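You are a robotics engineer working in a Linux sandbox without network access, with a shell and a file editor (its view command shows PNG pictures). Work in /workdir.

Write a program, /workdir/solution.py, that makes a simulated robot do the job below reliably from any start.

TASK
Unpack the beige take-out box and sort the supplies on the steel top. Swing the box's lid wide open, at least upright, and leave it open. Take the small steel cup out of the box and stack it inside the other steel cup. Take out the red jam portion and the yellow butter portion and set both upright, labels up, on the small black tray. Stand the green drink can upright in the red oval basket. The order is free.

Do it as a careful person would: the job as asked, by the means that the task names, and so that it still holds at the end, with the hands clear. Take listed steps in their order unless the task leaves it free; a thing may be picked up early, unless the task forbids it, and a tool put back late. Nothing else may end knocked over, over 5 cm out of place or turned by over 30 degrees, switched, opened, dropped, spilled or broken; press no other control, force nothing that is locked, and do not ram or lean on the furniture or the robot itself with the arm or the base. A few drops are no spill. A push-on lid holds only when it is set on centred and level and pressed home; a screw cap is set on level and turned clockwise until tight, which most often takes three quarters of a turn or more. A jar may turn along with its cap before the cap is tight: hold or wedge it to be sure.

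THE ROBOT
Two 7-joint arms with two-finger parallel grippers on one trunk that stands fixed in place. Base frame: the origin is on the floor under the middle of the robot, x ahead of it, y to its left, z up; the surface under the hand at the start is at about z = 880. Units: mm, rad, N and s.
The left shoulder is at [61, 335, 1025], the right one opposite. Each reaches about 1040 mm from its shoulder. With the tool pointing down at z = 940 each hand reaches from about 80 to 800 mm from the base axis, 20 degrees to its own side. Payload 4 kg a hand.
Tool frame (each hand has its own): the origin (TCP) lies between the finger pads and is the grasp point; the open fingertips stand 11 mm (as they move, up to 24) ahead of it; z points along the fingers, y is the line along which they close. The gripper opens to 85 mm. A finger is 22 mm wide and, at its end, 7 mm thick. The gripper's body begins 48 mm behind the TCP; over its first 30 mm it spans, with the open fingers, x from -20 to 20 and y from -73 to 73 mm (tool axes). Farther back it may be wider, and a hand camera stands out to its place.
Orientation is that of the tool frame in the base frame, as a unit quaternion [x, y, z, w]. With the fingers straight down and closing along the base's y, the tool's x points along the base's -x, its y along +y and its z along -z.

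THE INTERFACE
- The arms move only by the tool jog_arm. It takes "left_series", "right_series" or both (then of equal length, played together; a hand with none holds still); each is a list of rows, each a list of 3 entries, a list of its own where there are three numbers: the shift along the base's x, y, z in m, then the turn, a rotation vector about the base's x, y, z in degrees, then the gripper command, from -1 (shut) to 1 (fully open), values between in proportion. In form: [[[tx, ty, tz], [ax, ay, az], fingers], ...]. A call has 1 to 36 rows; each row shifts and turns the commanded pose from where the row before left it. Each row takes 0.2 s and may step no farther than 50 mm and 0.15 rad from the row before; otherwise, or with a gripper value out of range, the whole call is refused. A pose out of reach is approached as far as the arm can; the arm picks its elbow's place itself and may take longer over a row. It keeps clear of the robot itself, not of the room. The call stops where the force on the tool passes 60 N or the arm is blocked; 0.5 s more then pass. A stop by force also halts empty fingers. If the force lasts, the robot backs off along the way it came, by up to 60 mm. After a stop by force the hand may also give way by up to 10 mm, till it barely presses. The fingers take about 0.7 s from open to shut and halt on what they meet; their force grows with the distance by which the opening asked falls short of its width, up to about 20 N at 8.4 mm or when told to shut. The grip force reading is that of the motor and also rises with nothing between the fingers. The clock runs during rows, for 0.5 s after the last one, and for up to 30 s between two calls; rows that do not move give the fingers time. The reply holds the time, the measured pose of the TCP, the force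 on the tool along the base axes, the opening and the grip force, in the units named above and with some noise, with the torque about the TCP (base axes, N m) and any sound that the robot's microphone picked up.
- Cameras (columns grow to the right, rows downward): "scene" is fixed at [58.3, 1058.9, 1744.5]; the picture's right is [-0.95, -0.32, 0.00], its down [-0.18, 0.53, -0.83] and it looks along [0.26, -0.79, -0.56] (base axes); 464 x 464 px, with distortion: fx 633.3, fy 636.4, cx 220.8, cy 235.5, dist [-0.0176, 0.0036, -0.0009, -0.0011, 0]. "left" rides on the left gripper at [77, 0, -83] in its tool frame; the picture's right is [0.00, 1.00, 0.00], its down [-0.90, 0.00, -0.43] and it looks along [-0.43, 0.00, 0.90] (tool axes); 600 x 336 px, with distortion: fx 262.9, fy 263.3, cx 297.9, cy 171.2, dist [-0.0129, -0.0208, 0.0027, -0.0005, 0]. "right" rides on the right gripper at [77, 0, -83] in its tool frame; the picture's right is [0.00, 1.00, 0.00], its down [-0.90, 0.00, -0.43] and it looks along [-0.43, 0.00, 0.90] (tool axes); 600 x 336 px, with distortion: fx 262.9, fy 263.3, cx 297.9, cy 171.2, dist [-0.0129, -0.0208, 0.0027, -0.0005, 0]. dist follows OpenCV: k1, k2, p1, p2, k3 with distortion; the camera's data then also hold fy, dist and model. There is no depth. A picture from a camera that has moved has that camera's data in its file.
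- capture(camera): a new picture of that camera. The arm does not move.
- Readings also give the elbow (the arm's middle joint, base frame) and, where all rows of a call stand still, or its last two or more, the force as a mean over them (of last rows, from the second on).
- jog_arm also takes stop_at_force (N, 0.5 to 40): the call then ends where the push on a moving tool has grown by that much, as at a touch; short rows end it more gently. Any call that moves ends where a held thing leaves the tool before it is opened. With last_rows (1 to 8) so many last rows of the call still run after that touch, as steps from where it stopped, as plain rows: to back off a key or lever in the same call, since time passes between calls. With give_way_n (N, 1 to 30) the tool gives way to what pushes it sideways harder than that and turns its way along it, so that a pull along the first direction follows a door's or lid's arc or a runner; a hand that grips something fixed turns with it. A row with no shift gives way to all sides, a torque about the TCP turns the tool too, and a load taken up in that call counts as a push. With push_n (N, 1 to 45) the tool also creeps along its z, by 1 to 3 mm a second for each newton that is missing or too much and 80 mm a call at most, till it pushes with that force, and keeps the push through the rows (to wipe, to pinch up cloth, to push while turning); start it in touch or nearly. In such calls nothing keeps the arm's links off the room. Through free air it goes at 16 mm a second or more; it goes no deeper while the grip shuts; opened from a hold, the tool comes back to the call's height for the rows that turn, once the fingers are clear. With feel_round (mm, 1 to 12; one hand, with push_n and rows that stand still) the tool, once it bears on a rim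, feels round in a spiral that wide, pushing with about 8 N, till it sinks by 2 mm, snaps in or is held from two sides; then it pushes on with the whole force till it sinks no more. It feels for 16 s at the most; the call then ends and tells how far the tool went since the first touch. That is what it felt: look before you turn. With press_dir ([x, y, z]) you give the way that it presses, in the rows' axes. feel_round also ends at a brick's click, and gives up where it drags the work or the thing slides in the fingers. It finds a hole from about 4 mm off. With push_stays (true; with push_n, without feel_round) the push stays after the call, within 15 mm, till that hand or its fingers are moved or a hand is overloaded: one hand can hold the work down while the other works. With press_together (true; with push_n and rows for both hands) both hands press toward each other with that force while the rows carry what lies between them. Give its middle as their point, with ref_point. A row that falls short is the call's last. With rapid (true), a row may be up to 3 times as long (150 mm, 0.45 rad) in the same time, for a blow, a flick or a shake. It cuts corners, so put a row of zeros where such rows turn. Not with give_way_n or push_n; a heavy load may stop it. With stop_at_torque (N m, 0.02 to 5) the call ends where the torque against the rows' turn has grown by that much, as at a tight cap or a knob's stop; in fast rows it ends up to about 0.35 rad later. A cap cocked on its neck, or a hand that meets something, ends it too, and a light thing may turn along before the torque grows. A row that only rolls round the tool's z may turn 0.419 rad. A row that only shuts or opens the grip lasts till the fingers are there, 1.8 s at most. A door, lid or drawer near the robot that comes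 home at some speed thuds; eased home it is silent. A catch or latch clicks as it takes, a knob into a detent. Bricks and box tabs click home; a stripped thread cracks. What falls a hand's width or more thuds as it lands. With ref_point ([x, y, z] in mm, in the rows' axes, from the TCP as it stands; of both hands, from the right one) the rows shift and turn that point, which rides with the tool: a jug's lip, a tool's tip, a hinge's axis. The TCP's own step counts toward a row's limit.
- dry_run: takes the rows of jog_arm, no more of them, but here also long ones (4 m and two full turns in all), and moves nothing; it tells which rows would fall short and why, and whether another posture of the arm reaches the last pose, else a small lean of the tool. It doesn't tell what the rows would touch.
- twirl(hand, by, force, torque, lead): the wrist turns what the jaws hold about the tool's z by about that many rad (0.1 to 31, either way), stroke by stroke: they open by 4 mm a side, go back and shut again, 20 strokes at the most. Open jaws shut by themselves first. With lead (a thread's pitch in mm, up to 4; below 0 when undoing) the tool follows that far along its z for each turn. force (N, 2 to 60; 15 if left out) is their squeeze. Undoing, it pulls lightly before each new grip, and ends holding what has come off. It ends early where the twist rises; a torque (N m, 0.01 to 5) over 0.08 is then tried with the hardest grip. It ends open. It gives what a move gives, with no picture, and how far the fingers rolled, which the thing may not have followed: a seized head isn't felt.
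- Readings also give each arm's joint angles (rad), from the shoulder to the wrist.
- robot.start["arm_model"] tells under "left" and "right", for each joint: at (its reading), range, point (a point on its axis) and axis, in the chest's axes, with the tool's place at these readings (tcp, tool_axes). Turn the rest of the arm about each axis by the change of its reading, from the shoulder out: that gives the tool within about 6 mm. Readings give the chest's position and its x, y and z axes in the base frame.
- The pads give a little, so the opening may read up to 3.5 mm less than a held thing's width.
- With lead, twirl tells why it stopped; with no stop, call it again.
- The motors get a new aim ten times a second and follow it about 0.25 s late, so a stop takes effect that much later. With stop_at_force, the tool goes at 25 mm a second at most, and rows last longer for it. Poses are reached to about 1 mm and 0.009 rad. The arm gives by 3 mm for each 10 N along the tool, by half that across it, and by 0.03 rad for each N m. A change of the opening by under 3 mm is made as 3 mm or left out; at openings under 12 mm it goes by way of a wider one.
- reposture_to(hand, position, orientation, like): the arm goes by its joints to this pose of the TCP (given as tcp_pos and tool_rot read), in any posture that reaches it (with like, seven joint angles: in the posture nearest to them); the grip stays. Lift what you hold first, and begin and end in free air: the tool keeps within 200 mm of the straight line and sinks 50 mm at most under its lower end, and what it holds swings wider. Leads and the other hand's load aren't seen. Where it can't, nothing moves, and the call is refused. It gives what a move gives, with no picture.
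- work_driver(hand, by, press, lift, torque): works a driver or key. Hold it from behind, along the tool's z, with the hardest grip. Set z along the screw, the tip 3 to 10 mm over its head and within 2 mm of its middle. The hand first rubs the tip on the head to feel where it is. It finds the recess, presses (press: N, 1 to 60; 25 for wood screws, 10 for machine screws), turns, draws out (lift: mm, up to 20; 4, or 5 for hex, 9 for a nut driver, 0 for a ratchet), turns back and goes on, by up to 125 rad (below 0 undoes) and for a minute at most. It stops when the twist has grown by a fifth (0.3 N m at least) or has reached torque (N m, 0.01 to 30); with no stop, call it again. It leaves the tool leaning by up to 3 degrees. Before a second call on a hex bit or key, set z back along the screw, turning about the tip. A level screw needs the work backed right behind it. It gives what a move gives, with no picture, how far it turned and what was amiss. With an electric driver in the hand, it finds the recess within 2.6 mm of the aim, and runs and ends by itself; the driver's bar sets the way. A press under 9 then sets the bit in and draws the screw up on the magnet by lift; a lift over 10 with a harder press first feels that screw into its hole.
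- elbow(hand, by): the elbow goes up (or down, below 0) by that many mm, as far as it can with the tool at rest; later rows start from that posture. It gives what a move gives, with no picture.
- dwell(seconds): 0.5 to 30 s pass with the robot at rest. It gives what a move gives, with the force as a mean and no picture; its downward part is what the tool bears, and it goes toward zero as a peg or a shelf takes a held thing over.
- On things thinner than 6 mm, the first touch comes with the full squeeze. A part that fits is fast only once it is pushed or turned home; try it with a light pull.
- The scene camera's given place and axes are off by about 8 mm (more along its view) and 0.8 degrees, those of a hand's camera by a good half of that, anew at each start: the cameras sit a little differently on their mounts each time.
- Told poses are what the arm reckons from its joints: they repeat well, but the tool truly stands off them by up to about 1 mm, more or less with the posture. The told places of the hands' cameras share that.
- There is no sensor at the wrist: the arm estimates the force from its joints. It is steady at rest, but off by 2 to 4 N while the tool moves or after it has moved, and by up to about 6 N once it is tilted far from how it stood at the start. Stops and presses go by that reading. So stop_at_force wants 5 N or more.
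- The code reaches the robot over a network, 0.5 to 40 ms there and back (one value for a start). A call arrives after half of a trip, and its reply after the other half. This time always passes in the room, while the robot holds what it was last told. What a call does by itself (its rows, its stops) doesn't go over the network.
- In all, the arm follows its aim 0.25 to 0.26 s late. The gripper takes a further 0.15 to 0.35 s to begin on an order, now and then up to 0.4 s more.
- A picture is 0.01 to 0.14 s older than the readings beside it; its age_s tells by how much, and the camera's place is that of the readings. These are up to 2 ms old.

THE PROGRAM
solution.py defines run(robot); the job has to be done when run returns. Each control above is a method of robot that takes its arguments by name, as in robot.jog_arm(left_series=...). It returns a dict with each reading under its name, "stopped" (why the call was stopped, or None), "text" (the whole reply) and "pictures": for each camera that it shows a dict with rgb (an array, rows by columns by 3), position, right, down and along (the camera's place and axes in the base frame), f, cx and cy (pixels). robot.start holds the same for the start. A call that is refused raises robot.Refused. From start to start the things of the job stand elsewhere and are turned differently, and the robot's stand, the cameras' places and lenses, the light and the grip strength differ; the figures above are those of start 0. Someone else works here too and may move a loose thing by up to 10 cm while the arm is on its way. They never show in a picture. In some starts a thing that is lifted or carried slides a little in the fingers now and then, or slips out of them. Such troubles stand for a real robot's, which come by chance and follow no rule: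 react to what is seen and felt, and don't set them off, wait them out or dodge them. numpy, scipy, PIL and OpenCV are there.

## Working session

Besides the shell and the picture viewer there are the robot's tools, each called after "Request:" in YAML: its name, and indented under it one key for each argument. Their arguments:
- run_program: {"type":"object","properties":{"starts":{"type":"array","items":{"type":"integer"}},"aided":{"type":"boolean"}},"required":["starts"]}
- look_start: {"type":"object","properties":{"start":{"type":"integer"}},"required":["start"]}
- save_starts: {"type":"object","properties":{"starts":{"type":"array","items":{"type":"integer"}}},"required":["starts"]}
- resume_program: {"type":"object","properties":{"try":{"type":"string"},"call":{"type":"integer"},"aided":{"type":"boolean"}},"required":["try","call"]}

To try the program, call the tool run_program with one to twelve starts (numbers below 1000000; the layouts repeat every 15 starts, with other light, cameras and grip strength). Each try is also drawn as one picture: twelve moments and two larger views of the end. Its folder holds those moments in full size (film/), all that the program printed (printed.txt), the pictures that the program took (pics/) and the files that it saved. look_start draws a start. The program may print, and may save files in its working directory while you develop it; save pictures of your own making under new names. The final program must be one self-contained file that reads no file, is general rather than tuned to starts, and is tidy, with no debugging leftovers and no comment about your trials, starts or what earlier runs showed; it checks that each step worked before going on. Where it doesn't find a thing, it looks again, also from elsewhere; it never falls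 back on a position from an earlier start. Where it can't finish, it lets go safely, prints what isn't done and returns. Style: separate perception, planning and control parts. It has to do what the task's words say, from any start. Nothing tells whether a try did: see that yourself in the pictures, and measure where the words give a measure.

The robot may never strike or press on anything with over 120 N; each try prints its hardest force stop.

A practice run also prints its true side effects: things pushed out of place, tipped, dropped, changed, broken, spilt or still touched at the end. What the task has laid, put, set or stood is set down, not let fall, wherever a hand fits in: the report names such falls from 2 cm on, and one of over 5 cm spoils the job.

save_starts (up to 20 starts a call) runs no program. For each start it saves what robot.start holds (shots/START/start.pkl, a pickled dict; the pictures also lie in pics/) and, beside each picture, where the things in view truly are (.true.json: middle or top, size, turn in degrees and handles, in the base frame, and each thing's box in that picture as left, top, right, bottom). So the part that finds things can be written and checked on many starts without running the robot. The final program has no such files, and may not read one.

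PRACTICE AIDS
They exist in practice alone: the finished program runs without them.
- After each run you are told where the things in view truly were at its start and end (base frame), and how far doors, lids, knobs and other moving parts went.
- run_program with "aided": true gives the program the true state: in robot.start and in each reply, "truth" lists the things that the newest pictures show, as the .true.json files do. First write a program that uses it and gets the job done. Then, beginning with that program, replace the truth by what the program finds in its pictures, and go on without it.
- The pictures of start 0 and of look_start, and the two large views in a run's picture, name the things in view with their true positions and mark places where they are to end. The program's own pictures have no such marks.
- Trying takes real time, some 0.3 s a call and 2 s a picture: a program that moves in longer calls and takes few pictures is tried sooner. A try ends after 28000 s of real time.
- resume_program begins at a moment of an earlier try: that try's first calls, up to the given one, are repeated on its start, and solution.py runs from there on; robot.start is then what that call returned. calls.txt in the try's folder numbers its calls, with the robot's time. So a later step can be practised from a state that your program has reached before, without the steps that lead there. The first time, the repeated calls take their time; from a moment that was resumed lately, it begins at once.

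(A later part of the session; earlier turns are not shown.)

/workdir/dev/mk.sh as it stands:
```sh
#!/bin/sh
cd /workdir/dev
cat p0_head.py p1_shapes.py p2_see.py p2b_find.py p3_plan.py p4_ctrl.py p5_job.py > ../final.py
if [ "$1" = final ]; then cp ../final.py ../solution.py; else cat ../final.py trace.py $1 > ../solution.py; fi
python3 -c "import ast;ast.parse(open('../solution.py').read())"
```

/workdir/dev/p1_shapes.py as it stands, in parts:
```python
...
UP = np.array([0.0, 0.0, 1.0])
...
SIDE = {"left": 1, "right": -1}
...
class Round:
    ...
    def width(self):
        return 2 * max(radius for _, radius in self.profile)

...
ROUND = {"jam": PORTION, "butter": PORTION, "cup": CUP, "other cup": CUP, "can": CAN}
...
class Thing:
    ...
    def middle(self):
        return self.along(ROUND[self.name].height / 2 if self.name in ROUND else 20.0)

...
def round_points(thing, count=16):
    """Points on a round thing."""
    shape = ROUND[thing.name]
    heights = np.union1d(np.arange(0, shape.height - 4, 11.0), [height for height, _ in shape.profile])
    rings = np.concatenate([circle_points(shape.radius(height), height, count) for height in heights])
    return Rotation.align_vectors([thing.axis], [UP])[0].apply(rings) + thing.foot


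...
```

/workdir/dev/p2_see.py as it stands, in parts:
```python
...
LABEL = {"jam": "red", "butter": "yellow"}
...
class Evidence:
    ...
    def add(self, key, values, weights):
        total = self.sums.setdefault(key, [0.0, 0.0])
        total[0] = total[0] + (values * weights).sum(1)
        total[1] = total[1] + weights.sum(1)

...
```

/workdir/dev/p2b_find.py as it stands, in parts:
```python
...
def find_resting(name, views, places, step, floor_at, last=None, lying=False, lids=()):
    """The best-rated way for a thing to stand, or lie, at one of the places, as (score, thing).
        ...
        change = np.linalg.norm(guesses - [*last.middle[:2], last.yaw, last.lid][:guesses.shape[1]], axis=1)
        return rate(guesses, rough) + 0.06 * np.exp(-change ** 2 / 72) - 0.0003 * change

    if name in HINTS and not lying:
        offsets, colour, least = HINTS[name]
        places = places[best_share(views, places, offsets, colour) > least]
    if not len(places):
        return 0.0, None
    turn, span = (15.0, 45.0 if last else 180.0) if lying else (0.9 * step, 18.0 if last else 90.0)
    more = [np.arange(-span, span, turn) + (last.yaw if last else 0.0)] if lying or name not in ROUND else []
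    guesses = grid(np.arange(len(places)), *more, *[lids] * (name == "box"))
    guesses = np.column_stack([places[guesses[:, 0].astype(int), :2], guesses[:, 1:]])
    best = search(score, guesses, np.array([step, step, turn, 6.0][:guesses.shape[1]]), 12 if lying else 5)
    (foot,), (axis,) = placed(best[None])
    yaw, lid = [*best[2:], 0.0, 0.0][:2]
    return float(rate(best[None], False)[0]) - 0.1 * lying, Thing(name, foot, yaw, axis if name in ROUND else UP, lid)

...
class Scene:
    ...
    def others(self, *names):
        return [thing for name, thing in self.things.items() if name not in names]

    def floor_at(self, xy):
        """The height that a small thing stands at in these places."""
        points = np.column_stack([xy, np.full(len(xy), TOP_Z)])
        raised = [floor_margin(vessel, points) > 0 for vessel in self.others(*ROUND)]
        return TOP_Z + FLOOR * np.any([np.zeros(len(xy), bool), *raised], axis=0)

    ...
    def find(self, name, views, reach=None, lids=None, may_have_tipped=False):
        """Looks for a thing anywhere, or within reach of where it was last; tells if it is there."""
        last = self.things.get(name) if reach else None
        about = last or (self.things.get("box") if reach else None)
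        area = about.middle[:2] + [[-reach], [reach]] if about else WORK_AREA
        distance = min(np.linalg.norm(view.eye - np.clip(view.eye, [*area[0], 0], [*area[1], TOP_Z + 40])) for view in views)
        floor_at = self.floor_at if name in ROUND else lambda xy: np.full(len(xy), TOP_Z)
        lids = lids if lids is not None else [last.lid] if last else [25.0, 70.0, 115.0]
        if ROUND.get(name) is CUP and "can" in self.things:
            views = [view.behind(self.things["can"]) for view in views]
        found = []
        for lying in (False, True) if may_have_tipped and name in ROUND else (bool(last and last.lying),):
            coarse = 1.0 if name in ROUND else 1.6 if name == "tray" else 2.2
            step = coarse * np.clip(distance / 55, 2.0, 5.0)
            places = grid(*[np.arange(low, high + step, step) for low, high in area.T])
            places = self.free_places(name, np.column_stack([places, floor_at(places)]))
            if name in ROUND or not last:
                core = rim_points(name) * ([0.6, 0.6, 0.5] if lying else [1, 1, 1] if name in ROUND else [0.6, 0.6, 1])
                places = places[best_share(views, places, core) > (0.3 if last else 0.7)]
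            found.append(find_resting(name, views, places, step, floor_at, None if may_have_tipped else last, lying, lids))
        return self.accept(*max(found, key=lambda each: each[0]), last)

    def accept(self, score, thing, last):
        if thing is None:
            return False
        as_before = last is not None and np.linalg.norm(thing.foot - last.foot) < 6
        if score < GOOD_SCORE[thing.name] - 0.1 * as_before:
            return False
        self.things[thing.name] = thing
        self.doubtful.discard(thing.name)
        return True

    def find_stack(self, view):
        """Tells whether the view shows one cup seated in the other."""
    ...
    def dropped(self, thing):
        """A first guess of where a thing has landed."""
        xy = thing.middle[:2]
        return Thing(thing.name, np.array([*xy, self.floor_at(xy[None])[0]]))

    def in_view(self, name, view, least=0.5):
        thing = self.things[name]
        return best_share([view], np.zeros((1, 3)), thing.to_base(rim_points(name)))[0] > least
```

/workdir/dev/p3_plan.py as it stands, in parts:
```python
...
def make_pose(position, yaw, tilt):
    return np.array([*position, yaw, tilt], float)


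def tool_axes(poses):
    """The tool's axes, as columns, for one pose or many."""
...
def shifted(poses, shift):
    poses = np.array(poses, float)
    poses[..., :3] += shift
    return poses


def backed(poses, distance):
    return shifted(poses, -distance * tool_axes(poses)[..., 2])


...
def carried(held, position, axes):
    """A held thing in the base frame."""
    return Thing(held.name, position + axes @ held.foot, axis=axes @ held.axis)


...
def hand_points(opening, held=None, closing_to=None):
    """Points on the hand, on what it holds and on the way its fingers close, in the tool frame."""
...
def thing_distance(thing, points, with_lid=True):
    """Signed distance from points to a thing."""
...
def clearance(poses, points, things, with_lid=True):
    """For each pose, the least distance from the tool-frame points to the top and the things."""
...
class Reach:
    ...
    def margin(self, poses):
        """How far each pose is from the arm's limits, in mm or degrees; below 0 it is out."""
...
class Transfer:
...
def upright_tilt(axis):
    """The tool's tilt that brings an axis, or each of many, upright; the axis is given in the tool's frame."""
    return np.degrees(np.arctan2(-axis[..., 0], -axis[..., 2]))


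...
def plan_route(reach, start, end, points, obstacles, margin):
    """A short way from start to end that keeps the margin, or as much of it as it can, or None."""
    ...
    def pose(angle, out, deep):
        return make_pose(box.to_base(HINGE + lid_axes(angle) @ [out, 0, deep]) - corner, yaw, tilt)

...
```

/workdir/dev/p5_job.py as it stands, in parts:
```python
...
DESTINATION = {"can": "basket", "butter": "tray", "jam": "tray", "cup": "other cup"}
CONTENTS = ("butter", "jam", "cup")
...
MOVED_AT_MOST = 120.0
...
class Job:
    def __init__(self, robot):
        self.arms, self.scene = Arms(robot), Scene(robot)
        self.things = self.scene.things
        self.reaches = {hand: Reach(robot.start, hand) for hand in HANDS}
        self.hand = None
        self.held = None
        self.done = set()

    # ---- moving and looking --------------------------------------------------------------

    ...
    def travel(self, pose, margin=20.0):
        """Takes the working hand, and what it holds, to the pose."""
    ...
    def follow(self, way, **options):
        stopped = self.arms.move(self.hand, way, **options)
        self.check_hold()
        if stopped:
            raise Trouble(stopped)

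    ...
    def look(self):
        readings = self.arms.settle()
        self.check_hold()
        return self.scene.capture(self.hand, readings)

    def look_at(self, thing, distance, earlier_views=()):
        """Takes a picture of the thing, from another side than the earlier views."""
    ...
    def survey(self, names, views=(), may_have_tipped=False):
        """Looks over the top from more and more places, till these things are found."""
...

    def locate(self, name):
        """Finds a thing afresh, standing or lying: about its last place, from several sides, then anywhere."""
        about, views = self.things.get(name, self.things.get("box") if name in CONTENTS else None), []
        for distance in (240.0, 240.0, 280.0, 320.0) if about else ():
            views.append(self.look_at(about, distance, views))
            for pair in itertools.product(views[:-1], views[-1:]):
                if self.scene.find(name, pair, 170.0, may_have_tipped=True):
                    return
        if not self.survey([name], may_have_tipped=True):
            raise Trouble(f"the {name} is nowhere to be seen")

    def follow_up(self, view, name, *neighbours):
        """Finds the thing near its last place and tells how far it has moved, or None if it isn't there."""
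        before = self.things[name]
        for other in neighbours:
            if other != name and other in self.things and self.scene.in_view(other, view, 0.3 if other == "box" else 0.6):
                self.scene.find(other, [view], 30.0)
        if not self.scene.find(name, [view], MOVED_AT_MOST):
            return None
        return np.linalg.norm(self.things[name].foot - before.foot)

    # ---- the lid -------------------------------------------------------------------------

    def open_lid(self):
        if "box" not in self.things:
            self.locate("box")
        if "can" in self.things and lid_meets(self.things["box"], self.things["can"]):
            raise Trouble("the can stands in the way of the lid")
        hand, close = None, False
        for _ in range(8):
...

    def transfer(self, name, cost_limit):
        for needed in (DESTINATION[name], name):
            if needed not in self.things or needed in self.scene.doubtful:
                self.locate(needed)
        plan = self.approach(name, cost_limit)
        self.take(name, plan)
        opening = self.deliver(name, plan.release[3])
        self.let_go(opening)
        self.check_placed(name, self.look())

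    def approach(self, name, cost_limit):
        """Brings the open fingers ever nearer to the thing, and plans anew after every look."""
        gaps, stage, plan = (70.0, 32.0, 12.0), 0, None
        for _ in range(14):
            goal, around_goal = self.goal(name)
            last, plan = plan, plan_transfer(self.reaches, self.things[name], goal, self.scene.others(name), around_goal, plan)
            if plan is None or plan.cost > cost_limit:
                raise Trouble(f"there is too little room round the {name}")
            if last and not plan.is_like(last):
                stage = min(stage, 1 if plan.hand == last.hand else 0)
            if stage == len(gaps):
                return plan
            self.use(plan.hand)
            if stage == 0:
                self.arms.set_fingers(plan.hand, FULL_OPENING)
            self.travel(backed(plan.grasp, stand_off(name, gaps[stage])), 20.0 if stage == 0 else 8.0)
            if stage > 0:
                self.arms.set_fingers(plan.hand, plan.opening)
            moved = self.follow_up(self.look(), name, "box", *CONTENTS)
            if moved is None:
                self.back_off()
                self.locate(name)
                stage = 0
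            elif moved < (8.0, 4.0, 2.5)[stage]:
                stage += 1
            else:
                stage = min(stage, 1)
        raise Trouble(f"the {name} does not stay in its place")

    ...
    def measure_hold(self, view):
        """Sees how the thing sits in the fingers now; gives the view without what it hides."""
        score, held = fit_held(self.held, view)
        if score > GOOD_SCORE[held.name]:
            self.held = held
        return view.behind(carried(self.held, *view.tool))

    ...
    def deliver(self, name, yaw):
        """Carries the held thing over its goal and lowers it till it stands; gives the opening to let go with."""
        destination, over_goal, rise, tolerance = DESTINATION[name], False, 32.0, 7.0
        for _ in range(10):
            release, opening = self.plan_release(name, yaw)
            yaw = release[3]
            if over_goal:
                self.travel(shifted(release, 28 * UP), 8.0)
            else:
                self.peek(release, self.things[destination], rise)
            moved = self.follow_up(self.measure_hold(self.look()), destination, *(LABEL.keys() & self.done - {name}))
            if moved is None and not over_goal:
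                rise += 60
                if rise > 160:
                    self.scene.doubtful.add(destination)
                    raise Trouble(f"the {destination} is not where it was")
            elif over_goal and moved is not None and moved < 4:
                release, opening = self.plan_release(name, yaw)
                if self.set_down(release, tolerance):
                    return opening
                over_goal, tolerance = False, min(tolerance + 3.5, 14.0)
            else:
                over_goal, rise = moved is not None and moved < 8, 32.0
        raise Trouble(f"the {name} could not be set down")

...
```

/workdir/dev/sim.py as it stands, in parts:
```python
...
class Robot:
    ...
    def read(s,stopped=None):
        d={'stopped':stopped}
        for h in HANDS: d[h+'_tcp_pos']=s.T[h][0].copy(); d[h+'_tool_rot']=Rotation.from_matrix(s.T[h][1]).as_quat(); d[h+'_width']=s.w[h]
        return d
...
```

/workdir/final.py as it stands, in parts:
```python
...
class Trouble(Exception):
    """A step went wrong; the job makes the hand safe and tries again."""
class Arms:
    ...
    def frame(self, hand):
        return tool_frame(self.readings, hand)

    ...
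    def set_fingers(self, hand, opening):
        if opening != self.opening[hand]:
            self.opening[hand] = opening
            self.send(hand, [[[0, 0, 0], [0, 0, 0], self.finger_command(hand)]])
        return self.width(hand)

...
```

```bash
cd /workdir/dev; python3 - <<'E'
def sub(f,a,b,c=1):
    s=open(f).read(); assert a in s,(f,a); open(f,'w').write(s.replace(a,b,c))
f='p5_job.py'
sub(f,'''            moved = self.follow_up(self.measure_hold(self.look()), destination, *(LABEL.keys() & self.done - {name}))
''','''            view, moved = self.measure_hold(self.look()), 0.0
            if not over_goal or self.scene.in_view(destination, view, 0.3):
                moved = self.follow_up(view, destination, *(LABEL.keys() & self.done - {name}))
''')
sub(f,'''    def transfer(self, name, cost_limit):
''','''    def transfer(self, name, cost_limit):
        if name == "cup" and name in self.scene.doubtful and "other cup" in self.things:
            if self.scene.find_stack(self.look_at(self.things["other cup"], 200.0)):
                return
''')
E
cat > x_lay.py <<'E'

# ---- dev experiment: lay each thing on its side once, then let the job recover ----
LAID=set(); _deliver=Job.deliver
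def _lay(j,name,yaw):
    if name in LAID: return _deliver(j,name,yaw)
    LAID.add(name); h=j.hand; rnd=np.random.default_rng(int(j.arms.robot.start['left_tcp_pos'][0]*10)+len(LAID))
    oth=j.scene.others(name); pts=hand_points(j.arms.width(h),j.held); t0=upright_tilt(j.held.axis); big=hand_points(85.)
    for k in range(3000):
        p=make_pose((*(j.things[name].foot[:2]+rnd.uniform(-170,170,2)),1000.),SIDE[h]*rnd.uniform(-30,270),t0+rnd.choice([-1,1])*(62 if name!='can' else 75))
        if p[0]<330 or p[0]>720 or abs(p[1])>240: continue
        t=carried(j.held,p[:3],tool_axes(p)); fl=j.scene.floor_at(t.middle[None,:2])[0]
        p[2]+=fl+6-round_points(t)[:,2].min()
        if min(j.reaches[h].margin(q)[0] for q in(p,shifted(p,60*UP),backed(p,80)))<5: continue
        if clearance([p,backed(p,40),backed(p,80)],big,oth).min()<2 or clearance(p,pts,oth)[0]<1.5: continue
        Q=round_points(carried(j.held,p[:3],tool_axes(p))); Q=Q[Q[:,2]>905]
        if min(thing_distance(o,Q).min() for o in oth)<20: continue
        if plan_route(j.reaches[h],j.arms.pose(h),shifted(p,30*UP),pts,oth,11.) is None: continue
        break
    else: return _deliver(j,name,yaw)
    j.travel(shifted(p,30*UP),11.); j.look(); j.follow([p],step=6.)
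    t=carried(j.held,*j.arms.frame(h)); j.held=None; j.arms.set_fingers(h,min(ROUND[name].width+14,85.)); j.follow([backed(p,70)],step=15.)
    j.things[name]=j.scene.dropped(t); raise Trouble(f'laid {name}')
Job.deliver=_lay
E
./mk.sh x_lay.py
```

```text
(no output)
```

Request:
run_program:
  starts: [1,4,8,14]
  aided: true

```text
start 1: the program ran to its end; ended at 1818 s after 614 calls; force stops 0; side effects: limette can tipped; limette can on the floor; limette can was dropped, not set down; picture: runs/008_start1/film.png
truly, at the start (base frame, mm): take-out box lid middle [576.0, 50.0, 969.0], turned to 24.7 degrees (shut 0.0, open 125.0); sauce cup middle [562.0, 50.0, 902.0], turned 90.0 degrees; sauce cup prep top [462.0, 225.0, 884.0], turned -148.0 degrees; jam portion middle [562.0, -16.0, 898.0], turned 90.0 degrees; bill tray middle [336.0, 78.0, 887.0], turned -6.0 degrees; butter portion middle [562.0, 116.0, 898.0], turned 90.0 degrees; drink can middle [694.0, -194.0, 941.0], turned 11.0 degrees; serving basket middle [352.0, -152.0, 902.0], turned -98.0 degrees; sauce cup middle [462.0, 225.0, 898.0], turned -148.0 degrees; retarder thermostat middle [253.0, -150.0, 845.0], turned to 90.0 degrees (shut 0.0, open 180.0); take-out box middle [562.0, 50.0, 900.0], turned -90.0 degrees; lemon half middle [380.0, 493.0, 904.0], turned 90.0 degrees
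truly, at the end (base frame, mm): take-out box lid middle [685.0, 52.0, 981.0], turned to 115.0 degrees (shut 0.0, open 125.0); sauce cup middle [462.0, 226.0, 918.0], turned -147.0 degrees; sauce cup prep top [462.0, 227.0, 884.0], turned -148.0 degrees; jam portion middle [294.0, 73.0, 898.0], turned -143.0 degrees; bill tray middle [336.0, 78.0, 887.0], turned -6.0 degrees; butter portion middle [367.0, 73.0, 898.0], turned 90.0 degrees; drink can middle [724.0, -422.0, 33.0], turned -51.0 degrees; serving basket middle [352.0, -152.0, 902.0], turned -98.0 degrees; sauce cup middle [462.0, 227.0, 898.0], turned -148.0 degrees; side plate middle [410.0, 510.0, 892.0], turned 90.0 degrees; retarder thermostat middle [253.0, -150.0, 845.0], turned to 90.0 degrees (shut 0.0, open 180.0)
truly, parts that move: take-out box lid turns from 0 (shut) to 125 (open) degrees: 24.7 at the start, 24.7 to 115 on the way, 115 at the end; retarder thermostat turns from 0 (shut) to 180 (open) degrees: 90 at the start, 90 to 90 on the way, 90 at the end; top dough drawer slides from 0 (shut) to 380 (open) mm: -0 at the start, -0 to -0 on the way, -0 at the end; fourth dough drawer slides from 0 (shut) to 380 (open) mm: -0 at the start, -0 to -0 on the way, -0 at the end; middle dough drawer slides from 0 (shut) to 380 (open) mm: -0 at the start, -0 to -0 on the way, -0 at the end
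laid can
the can is nowhere to be seen
the can is nowhere to be seen
laid jam
laid cup
the can is nowhere to be seen
the can is nowhere to be seen
the can is nowhere to be seen
the can is nowhere to be seen
the can is nowhere to be seen
the can is nowhere to be seen
Not done: the can does not stand in the basket.

start 4: the program ran to its end; ended at 555 s after 310 calls; force stops 0; side effects: none; picture: runs/008_start4/film.png
truly, at the start (base frame, mm): take-out box lid middle [655.0, 0.0, 969.0], turned to 24.7 degrees (shut 0.0, open 125.0); sauce cup middle [641.0, 0.0, 902.0], turned 90.0 degrees; sauce cup prep top [311.0, 178.0, 884.0], turned 3.0 degrees; jam portion middle [641.0, -66.0, 898.0], turned 90.0 degrees; bill tray middle [537.0, 203.0, 887.0], turned 29.0 degrees; butter portion middle [641.0, 66.0, 898.0], turned 90.0 degrees; drink can middle [695.0, -200.0, 941.0], turned 144.0 degrees; serving basket middle [370.0, -160.0, 902.0], turned -30.0 degrees; sauce cup middle [311.0, 178.0, 898.0], turned 3.0 degrees; retarder thermostat middle [203.0, -200.0, 845.0], turned to 90.0 degrees (shut 0.0, open 180.0); lemon half middle [330.0, 443.0, 904.0], turned 90.0 degrees; lemon half middle [390.0, 443.0, 904.0], turned 90.0 degrees; take-out box middle [641.0, 0.0, 900.0], turned -90.0 degrees; side plate middle [360.0, 460.0, 892.0], turned 90.0 degrees; lemon half middle [360.0, 495.0, 904.0], turned 90.0 degrees
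truly, at the end (base frame, mm): take-out box lid middle [763.0, -4.0, 981.0], turned to 114.8 degrees (shut 0.0, open 125.0); sauce cup middle [313.0, 178.0, 919.0], turned -159.0 degrees; sauce cup prep top [313.0, 178.0, 884.0], turned 5.0 degrees; jam portion middle [514.0, 210.0, 898.0], turned -106.0 degrees; bill tray middle [537.0, 203.0, 887.0], turned 29.0 degrees; butter portion middle [562.0, 218.0, 898.0], turned -109.0 degrees; drink can middle [370.0, -160.0, 945.0], turned -95.0 degrees; serving basket middle [370.0, -160.0, 902.0], turned -30.0 degrees; sauce cup middle [313.0, 178.0, 898.0], turned 5.0 degrees; side plate middle [360.0, 460.0, 892.0], turned 90.0 degrees; retarder thermostat middle [203.0, -200.0, 845.0], turned to 90.0 degrees (shut 0.0, open 180.0)
truly, parts that move: take-out box lid turns from 0 (shut) to 125 (open) degrees: 24.7 at the start, 24.7 to 114.8 on the way, 114.8 at the end; retarder thermostat turns from 0 (shut) to 180 (open) degrees: 90 at the start, 90 to 90 on the way, 90 at the end; top dough drawer slides from 0 (shut) to 380 (open) mm: -0 at the start, -0 to -0 on the way, -0 at the end; fourth dough drawer slides from 0 (shut) to 380 (open) mm: -0 at the start, -0 to -0 on the way, -0 at the end; middle dough drawer slides from 0 (shut) to 380 (open) mm: -0 at the start, -0 to -0 on the way, -0 at the end
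laid can
the can slipped out of the fingers
laid butter
laid jam
laid cup
All done.

start 8: the program ran to its end; ended at 517 s after 257 calls; force stops 0; side effects: sauce cup tipped; sauce cup on the floor; picture: runs/008_start8/film.png
truly, at the start (base frame, mm): take-out box lid middle [624.0, 0.0, 969.0], turned to 24.7 degrees (shut 0.0, open 125.0); sauce cup middle [610.0, 0.0, 902.0], turned 90.0 degrees; sauce cup prep top [315.0, 252.0, 884.0], turned 82.0 degrees; jam portion middle [610.0, -66.0, 898.0], turned 90.0 degrees; bill tray middle [284.0, 15.0, 887.0], turned -173.0 degrees; butter portion middle [610.0, 66.0, 898.0], turned 90.0 degrees; drink can middle [653.0, -189.0, 941.0], turned -41.0 degrees; serving basket middle [420.0, -190.0, 902.0], turned 180.0 degrees; sauce cup middle [315.0, 252.0, 898.0], turned 82.0 degrees; retarder thermostat middle [203.0, -200.0, 845.0], turned to 90.0 degrees (shut 0.0, open 180.0); take-out box middle [610.0, 0.0, 900.0], turned -90.0 degrees; lemon half middle [330.0, 443.0, 904.0], turned 90.0 degrees; lemon half middle [390.0, 443.0, 904.0], turned 90.0 degrees
truly, at the end (base frame, mm): take-out box lid middle [734.0, 0.0, 981.0], turned to 114.2 degrees (shut 0.0, open 125.0); sauce cup prep top [315.0, 252.0, 884.0], turned 82.0 degrees; jam portion middle [254.0, 7.0, 898.0], turned -31.0 degrees; bill tray middle [284.0, 15.0, 887.0], turned -173.0 degrees; butter portion middle [315.0, 18.0, 898.0], turned -126.0 degrees; drink can middle [418.0, -189.0, 945.0], turned -95.0 degrees; serving basket middle [420.0, -190.0, 902.0], turned -180.0 degrees; sauce cup middle [315.0, 252.0, 898.0], turned 82.0 degrees; lemon half middle [330.0, 443.0, 904.0], turned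 90.0 degrees; lemon half middle [390.0, 443.0, 904.0], turned 90.0 degrees; side plate middle [360.0, 460.0, 892.0], turned 90.0 degrees; lemon half middle [360.0, 495.0, 904.0], turned 90.0 degrees; retarder thermostat middle [203.0, -200.0, 845.0], turned to 90.0 degrees (shut 0.0, open 180.0)
truly, parts that move: take-out box lid turns from 0 (shut) to 125 (open) degrees: 24.7 at the start, 24.7 to 114.2 on the way, 114.2 at the end; retarder thermostat turns from 0 (shut) to 180 (open) degrees: 90 at the start, 90 to 90 on the way, 90 at the end; top dough drawer slides from 0 (shut) to 380 (open) mm: -0 at the start, -0 to -0 on the way, -0 at the end; fourth dough drawer slides from 0 (shut) to 380 (open) mm: -0 at the start, -0 to -0 on the way, -0 at the end; lemon press lever turns from 0 (shut) to 80 (open) degrees: -0 at the start, -0 to -0 on the way, -0 at the end; middle dough drawer slides from 0 (shut) to 380 (open) mm: -0 at the start, -0 to -0 on the way, -0 at the end
laid can
laid butter
laid jam
laid cup
there is too little room round the cup
there is too little room round the cup
there is too little room round the cup
there is too little room round the cup
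there is too little room round the cup
there is too little room round the cup
Not done: the cup is not stacked in the other cup.

start 14: the program ran to its end; ended at 476 s after 257 calls; force stops 0; side effects: none; picture: runs/008_start14/film.png
truly, at the start (base frame, mm): take-out box lid middle [644.0, 84.0, 969.0], turned to 24.7 degrees (shut 0.0, open 125.0); sauce cup middle [630.0, 84.0, 902.0], turned 90.0 degrees; sauce cup prep top [544.0, 255.0, 884.0], turned -119.0 degrees; jam portion middle [630.0, 18.0, 898.0], turned 90.0 degrees; bill tray middle [390.0, 130.0, 887.0], turned 173.0 degrees; butter portion middle [630.0, 150.0, 898.0], turned 90.0 degrees; drink can middle [608.0, -209.0, 941.0], turned 176.0 degrees; serving basket middle [377.0, -142.0, 902.0], turned 82.0 degrees; sauce cup middle [544.0, 255.0, 898.0], turned -119.0 degrees; lemon half middle [380.0, 493.0, 904.0], turned 90.0 degrees; lemon half middle [440.0, 493.0, 904.0], turned 90.0 degrees; retarder thermostat middle [253.0, -150.0, 845.0], turned to 90.0 degrees (shut 0.0, open 180.0); take-out box middle [630.0, 84.0, 900.0], turned -90.0 degrees; side plate middle [410.0, 510.0, 892.0], turned 90.0 degrees; lemon half middle [410.0, 545.0, 904.0], turned 90.0 degrees
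truly, at the end (base frame, mm): take-out box lid middle [754.0, 84.0, 981.0], turned to 114.5 degrees (shut 0.0, open 125.0); sauce cup middle [544.0, 256.0, 918.0], turned -163.0 degrees; sauce cup prep top [544.0, 256.0, 884.0], turned -119.0 degrees; jam portion middle [361.0, 135.0, 898.0], turned -135.0 degrees; bill tray middle [390.0, 130.0, 887.0], turned 173.0 degrees; butter portion middle [420.0, 126.0, 898.0], turned 90.0 degrees; drink can middle [378.0, -144.0, 945.0], turned 165.0 degrees; serving basket middle [377.0, -142.0, 902.0], turned 82.0 degrees; lemon half middle [380.0, 493.0, 904.0], turned 90.0 degrees; sauce cup middle [544.0, 256.0, 898.0], turned -119.0 degrees; side plate middle [410.0, 510.0, 892.0], turned 90.0 degrees; lemon half middle [410.0, 545.0, 904.0], turned 90.0 degrees; retarder thermostat middle [253.0, -150.0, 845.0], turned to 90.0 degrees (shut 0.0, open 180.0)
truly, parts that move: take-out box lid turns from 0 (shut) to 125 (open) degrees: 24.7 at the start, 24.7 to 114.5 on the way, 114.5 at the end; retarder thermostat turns from 0 (shut) to 180 (open) degrees: 90 at the start, 90 to 90 on the way, 90 at the end; top dough drawer slides from 0 (shut) to 380 (open) mm: -0 at the start, -0 to -0 on the way, -0 at the end; fourth dough drawer slides from 0 (shut) to 380 (open) mm: -0 at the start, -0 to -0 on the way, -0 at the end; middle dough drawer slides from 0 (shut) to 380 (open) mm: -0 at the start, -0 to -0 on the way, -0 at the end
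laid can
laid butter
laid jam
laid cup
there is too little room round the jam
the arm fell short of its aim
All done.
```

```bash
cd /workdir/runs; f(){ awk "/$2/{p=1} p" $1/trace.txt | grep -v " look \|find box\|find tray\|find basket" | head -$3 | cut -c1-150; }; f 008_start4 "laid can" 42 | tail -30; echo; grep -B12 "fell short" 008_start14/trace.txt | cut -c1-150; echo;  f 008_start8 "laid cup" 40 | grep -v "^  t "
```

```text
    plan ('right', 85.0, [553.0, -231.0, 913.0, -60.0, 45.0], [370.0, -160.0, 978.0, -70.0, -45.0], 43)
  t 93.7 right 1 [533, -197, 953, -60, 45] F [-0.7, -3.3, 1.4] w 85.3  
    find can ok 0.6 [597.0, -314.0, 913.0] 118 0 err [-1.5, 2.3, 1.0] tilt 89
    plan ('right', 85.0, [553.0, -231.0, 913.0, -62.0, 45.0], [370.0, -160.0, 978.0, -70.0, -45.0], 43)
  t 97.1 right 1 [527, -183, 967, -62, 45] F [0.7, -2.5, -0.6] w 85.3  
    find can ok 0.76 [600.0, -313.0, 913.0] 120 0 err [-0.1, 2.7, 1.0] tilt 89
    plan ('right', 85.0, [553.0, -231.0, 913.0, -60.0, 45.0], [370.0, -160.0, 978.0, -70.0, -45.0], 43)
  t 100.7 right 1 [533, -197, 954, -60, 45] F [-0.1, -3.5, 1.4] w 85.3  
    find can ok 0.6 [597.0, -314.0, 913.0] 118 0 err [-1.6, 2.7, 1.0] tilt 89
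    plan ('right', 85.0, [553.0, -231.0, 913.0, -62.0, 45.0], [370.0, -160.0, 978.0, -70.0, -45.0], 43)
  t 104.5 right 1 [527, -183, 968, -61, 45] F [1.7, -1.8, 1.0] w 85.3  
    find can ok 0.73 [600.0, -313.0, 913.0] 120 0 err [-0.3, 3.2, 1.0] tilt 89
    plan ('right', 85.0, [553.0, -231.0, 913.0, -60.0, 45.0], [370.0, -160.0, 978.0, -70.0, -45.0], 43)
  t 108.0 right 1 [534, -196, 953, -61, 45] F [2.1, -2.5, 1.7] w 85.3  
    find can ok 0.61 [600.0, -313.0, 913.0] 120 0 err [-0.4, 2.7, 1.0] tilt 89
    plan ('right', 85.0, [553.0, -231.0, 913.0, -60.0, 45.0], [370.0, -160.0, 978.0, -70.0, -45.0], 43)
  t 111.4 right 1 [535, -199, 951, -60, 45] F [0.9, -3.0, 0.5] w 85.3  
  t 114.7 right 14 [553, -231, 913, -60, 45] F [1.4, -2.6, -0.2] w 85.3  
  t 116.3 right 1 [553, -231, 913, -60, 45] F [0.4, -1.0, 0.7] w 63.5  
  t 118.0 right 26 [553, -231, 1001, -60, 45] F [1.1, -2.1, 1.5] w 15.1 STOP stopped in row 5 (right hand): the held thing left the tool; the comma 
!! the can slipped out of the fingers
  t 119.5 right 5 [531, -194, 1044, -60, 45] F [-1.4, -3.9, -0.4] w 0.0  
STEP can 32
  t 121.2 right 1 [532, -195, 1043, -60, 45] F [-1.0, -2.7, 1.2] w 85.3  
  t 123.4 right 8 [577, -263, 1088, -30, 0] F [-0.3, -0.8, 0.9] w 85.3  
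  t 129.6 right 23 [560, -259, 1087, -190, 0] F [0.4, 0.8, 0.3] w 85.3  
    find can ok 0.93 [596.0, -311.0, 913.0] 117 0 err [1.3, 1.2, 1.0] tilt 89
    plan ('right', 85.0, [553.0, -227.0, 913.0, -63.0, 40.0], [370.0, -160.0, 978.0, -80.0, -50.0], 44)
  t 139.5 right 20 [519, -161, 1002, -62, 40] F [0.3, 0.1, 2.5] w 85.3  
    find can ok 0.92 [594.0, -310.0, 913.0] 117 0 err [-0.2, 2.5, 1.0] tilt 89

    find butter ok 0.82 [420.0, 126.0, 884.0] 0 0 err [0.1, -0.2, -0.1] tilt 0
    find other cup ok 0.55 [544.0, 255.0, 880.0] 0 0 err [0.4, 0.3, 0.5] tilt 0
  t 384.6 left 1 [544, 256, 965, 130, -14] F [-0.6, -0.1, -1.3] w 57.2  
  t 388.0 left 16 [544, 256, 942, 130, -14] F [-1.3, -0.2, 0.7] w 57.2 STOP stopped in row 14 (left hand): the force on the tool changed by as muc 
  t 389.5 left 1 [544, 256, 942, 130, -14] F [-1.2, -0.2, 0.0] w 80.7  
  t 391.2 left 5 [532, 270, 1013, 130, -14] F [-0.3, 1.2, -1.9] w 80.7  
 look 49 left transfer
    find cup ok 0.79 [544.0, 257.0, 899.0] 0 0 err [0.2, 0.7, -0.5] tilt 2
STEP jam 87
    plan ('left', 54.0, [666.0, -143.0, 908.0, 201.0, -50.0], [366.0, 136.0, 923.0, 200.0, 26.0], 74)
  t 395.1 left 1 [532, 270, 1013, 130, -15] F [-0.7, -0.2, -0.9] w 85.3  
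  t 398.4 left 13 [600, -146, 966, 198, -48] F [-0.6, 0.6, 0.2] w 85.3  
!! the arm fell short of its aim

!! laid cup
STEP butter 40
    find butter NO 0.48 [688.0, 239.0, 893.0] -116 0 err [0.3, 0.2, 1.0] tilt 75
    find butter ok 0.75 [688.0, 240.0, 893.0] -115 0 err [0.3, 0.6, 1.0] tilt 75
    plan ('left', 54.0, [677.0, 215.0, 905.0, 65.0, 0.0], [316.0, 23.0, 913.0, 50.0, -76.0], 100)
    find cup NO 0.16 [738.0, 120.0, 880.0] 0 0 err [423.2, -132.2, 0.5] tilt 0
    find butter ok 0.68 [690.0, 239.0, 893.0] -119 0 err [1.5, 0.1, 1.0] tilt 75
    plan ('left', 47.0, [677.0, 215.0, 905.0, 61.0, 0.0], [316.0, 23.0, 913.0, 50.0, -76.0], 118)
    find cup NO 0.15 [735.0, 182.0, 880.0] 0 0 err [419.7, -70.2, 0.5] tilt 0
    find butter ok 0.66 [691.0, 238.0, 893.0] -121 0 err [2.1, -0.1, 1.0] tilt 75
    plan ('left', 47.0, [677.0, 215.0, 905.0, 59.0, 0.0], [316.0, 23.0, 913.0, 50.0, -76.0], 124)
    find cup NO 0.17 [731.0, 168.0, 880.0] 0 0 err [415.6, -84.4, 0.5] tilt 0
    find butter ok 0.71 [689.0, 239.0, 893.0] -120 0 err [0.2, 0.1, 1.0] tilt 75
    plan ('left', 47.0, [676.0, 215.0, 905.0, 60.0, 0.0], [316.0, 23.0, 913.0, 50.0, -76.0], 109)
    fit butter 0.64 [359.0, 72.0, 916.0] lean 0 err [1.2, 0.9, 0.5] tilt 3
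    fit butter 0.61 [314.0, 21.0, 912.0] lean 0 err [1.1, 1.7, 1.3] tilt 3
    find butter ok 0.7 [315.0, 19.0, 884.0] 0 0 err [0.2, 0.8, -0.1] tilt 0
STEP jam 59
    find jam NO 0.5 [454.0, -52.0, 893.0] 125 0 err [0.4, 1.1, 1.0] tilt 75
```

```bash
cd /workdir/runs; for d in 008_*; do echo $d; grep "fit \|STOP" $d/trace.txt | grep -v "force on the tool changed" | awk '{ if ($1=="fit") printf "%s %s lean%s/%s e%s%s%s; ", $2,$3,$8,$NF,$10,$11,$12; else print }'; echo; done | cut -c1-1100
```

```text
008_start1
butter 0.74 lean0/0 e[0.7,1.0,-1.3]; butter 0.72 lean0/0 e[0.6,0.7,-0.5]; jam 0.83 lean0/24 e[3.6,3.4,0.5]; jam 0.86 lean0/24 e[4.2,2.9,-0.4]; cup 0.81 lean1/0 e[-1.0,0.3,0.8]; cup 0.67 lean0/1 e[-1.2,-0.7,0.9]; 
008_start14
can 0.84 lean0/0 e[-1.4,0.2,-0.3]; can 0.89 lean0/2 e[-0.4,-0.5,-0.6]; butter 0.66 lean1/2 e[-0.2,1.4,-0.2]; butter 0.66 lean0/1 e[-0.3,1.7,-0.2]; cup 0.63 lean1/2 e[0.2,-0.4,0.8]; cup 0.64 lean0/2 e[-0.2,-0.8,1.2]; jam 0.86 lean0/2 e[-0.1,0.2,-0.1]; jam 0.89 lean0/2 e[-0.7,0.6,0.4]; 
008_start4
  t 118.0 right 26 [553, -231, 1001, -60, 45] F [1.1, -2.1, 1.5] w 15.1 STOP stopped in row 5 (right hand): the held thing left the tool; the comma 
can 0.72 lean0/1 e[0.1,0.3,1.2]; can 0.68 lean0/0 e[0.8,1.0,1.3]; butter 0.65 lean0/3 e[0.7,-0.5,0.8]; butter 0.65 lean0/3 e[0.8,-0.0,0.5]; jam 0.78 lean0/29 e[-1.8,-6.0,3.3]; jam 0.82 lean0/29 e[-2.3,-6.5,3.4]; jam 0.8 lean0/25 e[-2.1,-6.7,4.1]; jam 0.83 lean0/25 e[-1.9,-6.0,4.8]; cup 0.77 lean0/1 e[-1.7,-0.2,1.7]; cup 0.63 lean0/1 e[-1.6,-0.5,0.9]; 
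008_start8
can 0.89 lean0/0 e[-1.5,1.4,0.1]; can 0.91 lean0/0 e[-1.2,0.8,-0.5]; butter 0.64 lean0/3 e[1.2,0.9,0.5]; butter 0.61 lean0/3 e[1.1,1.7,1.3]; jam 0.77 lean0/9 e[0.6,2.3,-0.0]; jam 0.75 lean0/9 e[0.3,2.3,-0.2]; 
```

```bash
cd /workdir/dev; python3 - <<'E'
def sub(f,a,b,c=1):
    s=open(f).read(); assert a in s,(f,a); open(f,'w').write(s.replace(a,b,c))
f='p2b_find.py'
sub(f,'''(15.0, 45.0 if last else 180.0) if lying''','''(15.0, 180.0) if lying''')
sub(f,'''            found.append(find_resting(name, views, places, step, floor_at, None if may_have_tipped else last, lying, lids))
''','''            alike = last if last and last.lying == lying else None
            found.append(find_resting(name, views, places, step, floor_at, alike, lying, lids))
''')
sub(f,'''if may_have_tipped and name in ROUND else''','''if may_have_tipped else''')
sub(f,'''np.linalg.norm(thing.foot - last.foot) < 6''','''np.linalg.norm(thing.middle - last.middle) < 6''')
f='p5_job.py'
s=open(f).read()
a=s.index('    def locate'); b=s.index('    # ---- the lid')
s=s[:a]+'''    def locate(self, name):
        """Finds a thing afresh: about its last place, from several sides, then anywhere."""
        about, views = self.things.get(name, self.things.get("box") if name in CONTENTS else None), []
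        carried_about = name in DESTINATION
        for distance in (240.0, 240.0, 280.0, 320.0) if about else ():
            views.append(self.look_at(about, distance, views))
            for reach, earlier in itertools.product([170.0] if carried_about else [20.0, 170.0], views[:-1]):
                if self.scene.find(name, [earlier, views[-1]], reach, may_have_tipped=carried_about):
                    return
        if self.missed.count(name) >= 2 or not self.survey([name], may_have_tipped=carried_about):
            self.missed.append(name)
            self.things.pop(name, None)
            raise Trouble(f"the {name} is nowhere to be seen")

    def follow_up(self, view, name, *neighbours):
        """Finds the thing near its last place and tells how far it has moved, or None if it isn't there."""
        before = self.things[name]
        for other in neighbours:
            if other != name and other in self.things and self.scene.in_view(other, view, 0.3 if other == "box" else 0.6):
                self.scene.find(other, [view], 30.0)
        if not self.scene.find(name, [view], MOVED_AT_MOST):
            return None
        return np.linalg.norm(self.things[name].middle - before.middle)

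'''+s[b:]
open(f,'w').write(s)
sub(f,'''        self.done = set()
''','''        self.done = set()
        self.missed = []
''')
sub(f,'''name, "box", *CONTENTS)''','''name, "box", *(each for each in CONTENTS if each not in self.done))''')
E
./mk.sh final; cd ..; python3 -m pyflakes solution.py 2>&1 | head; awk 'length>125' solution.py | wc -l
```

```text
python3.13: No module named pyflakes
3
```

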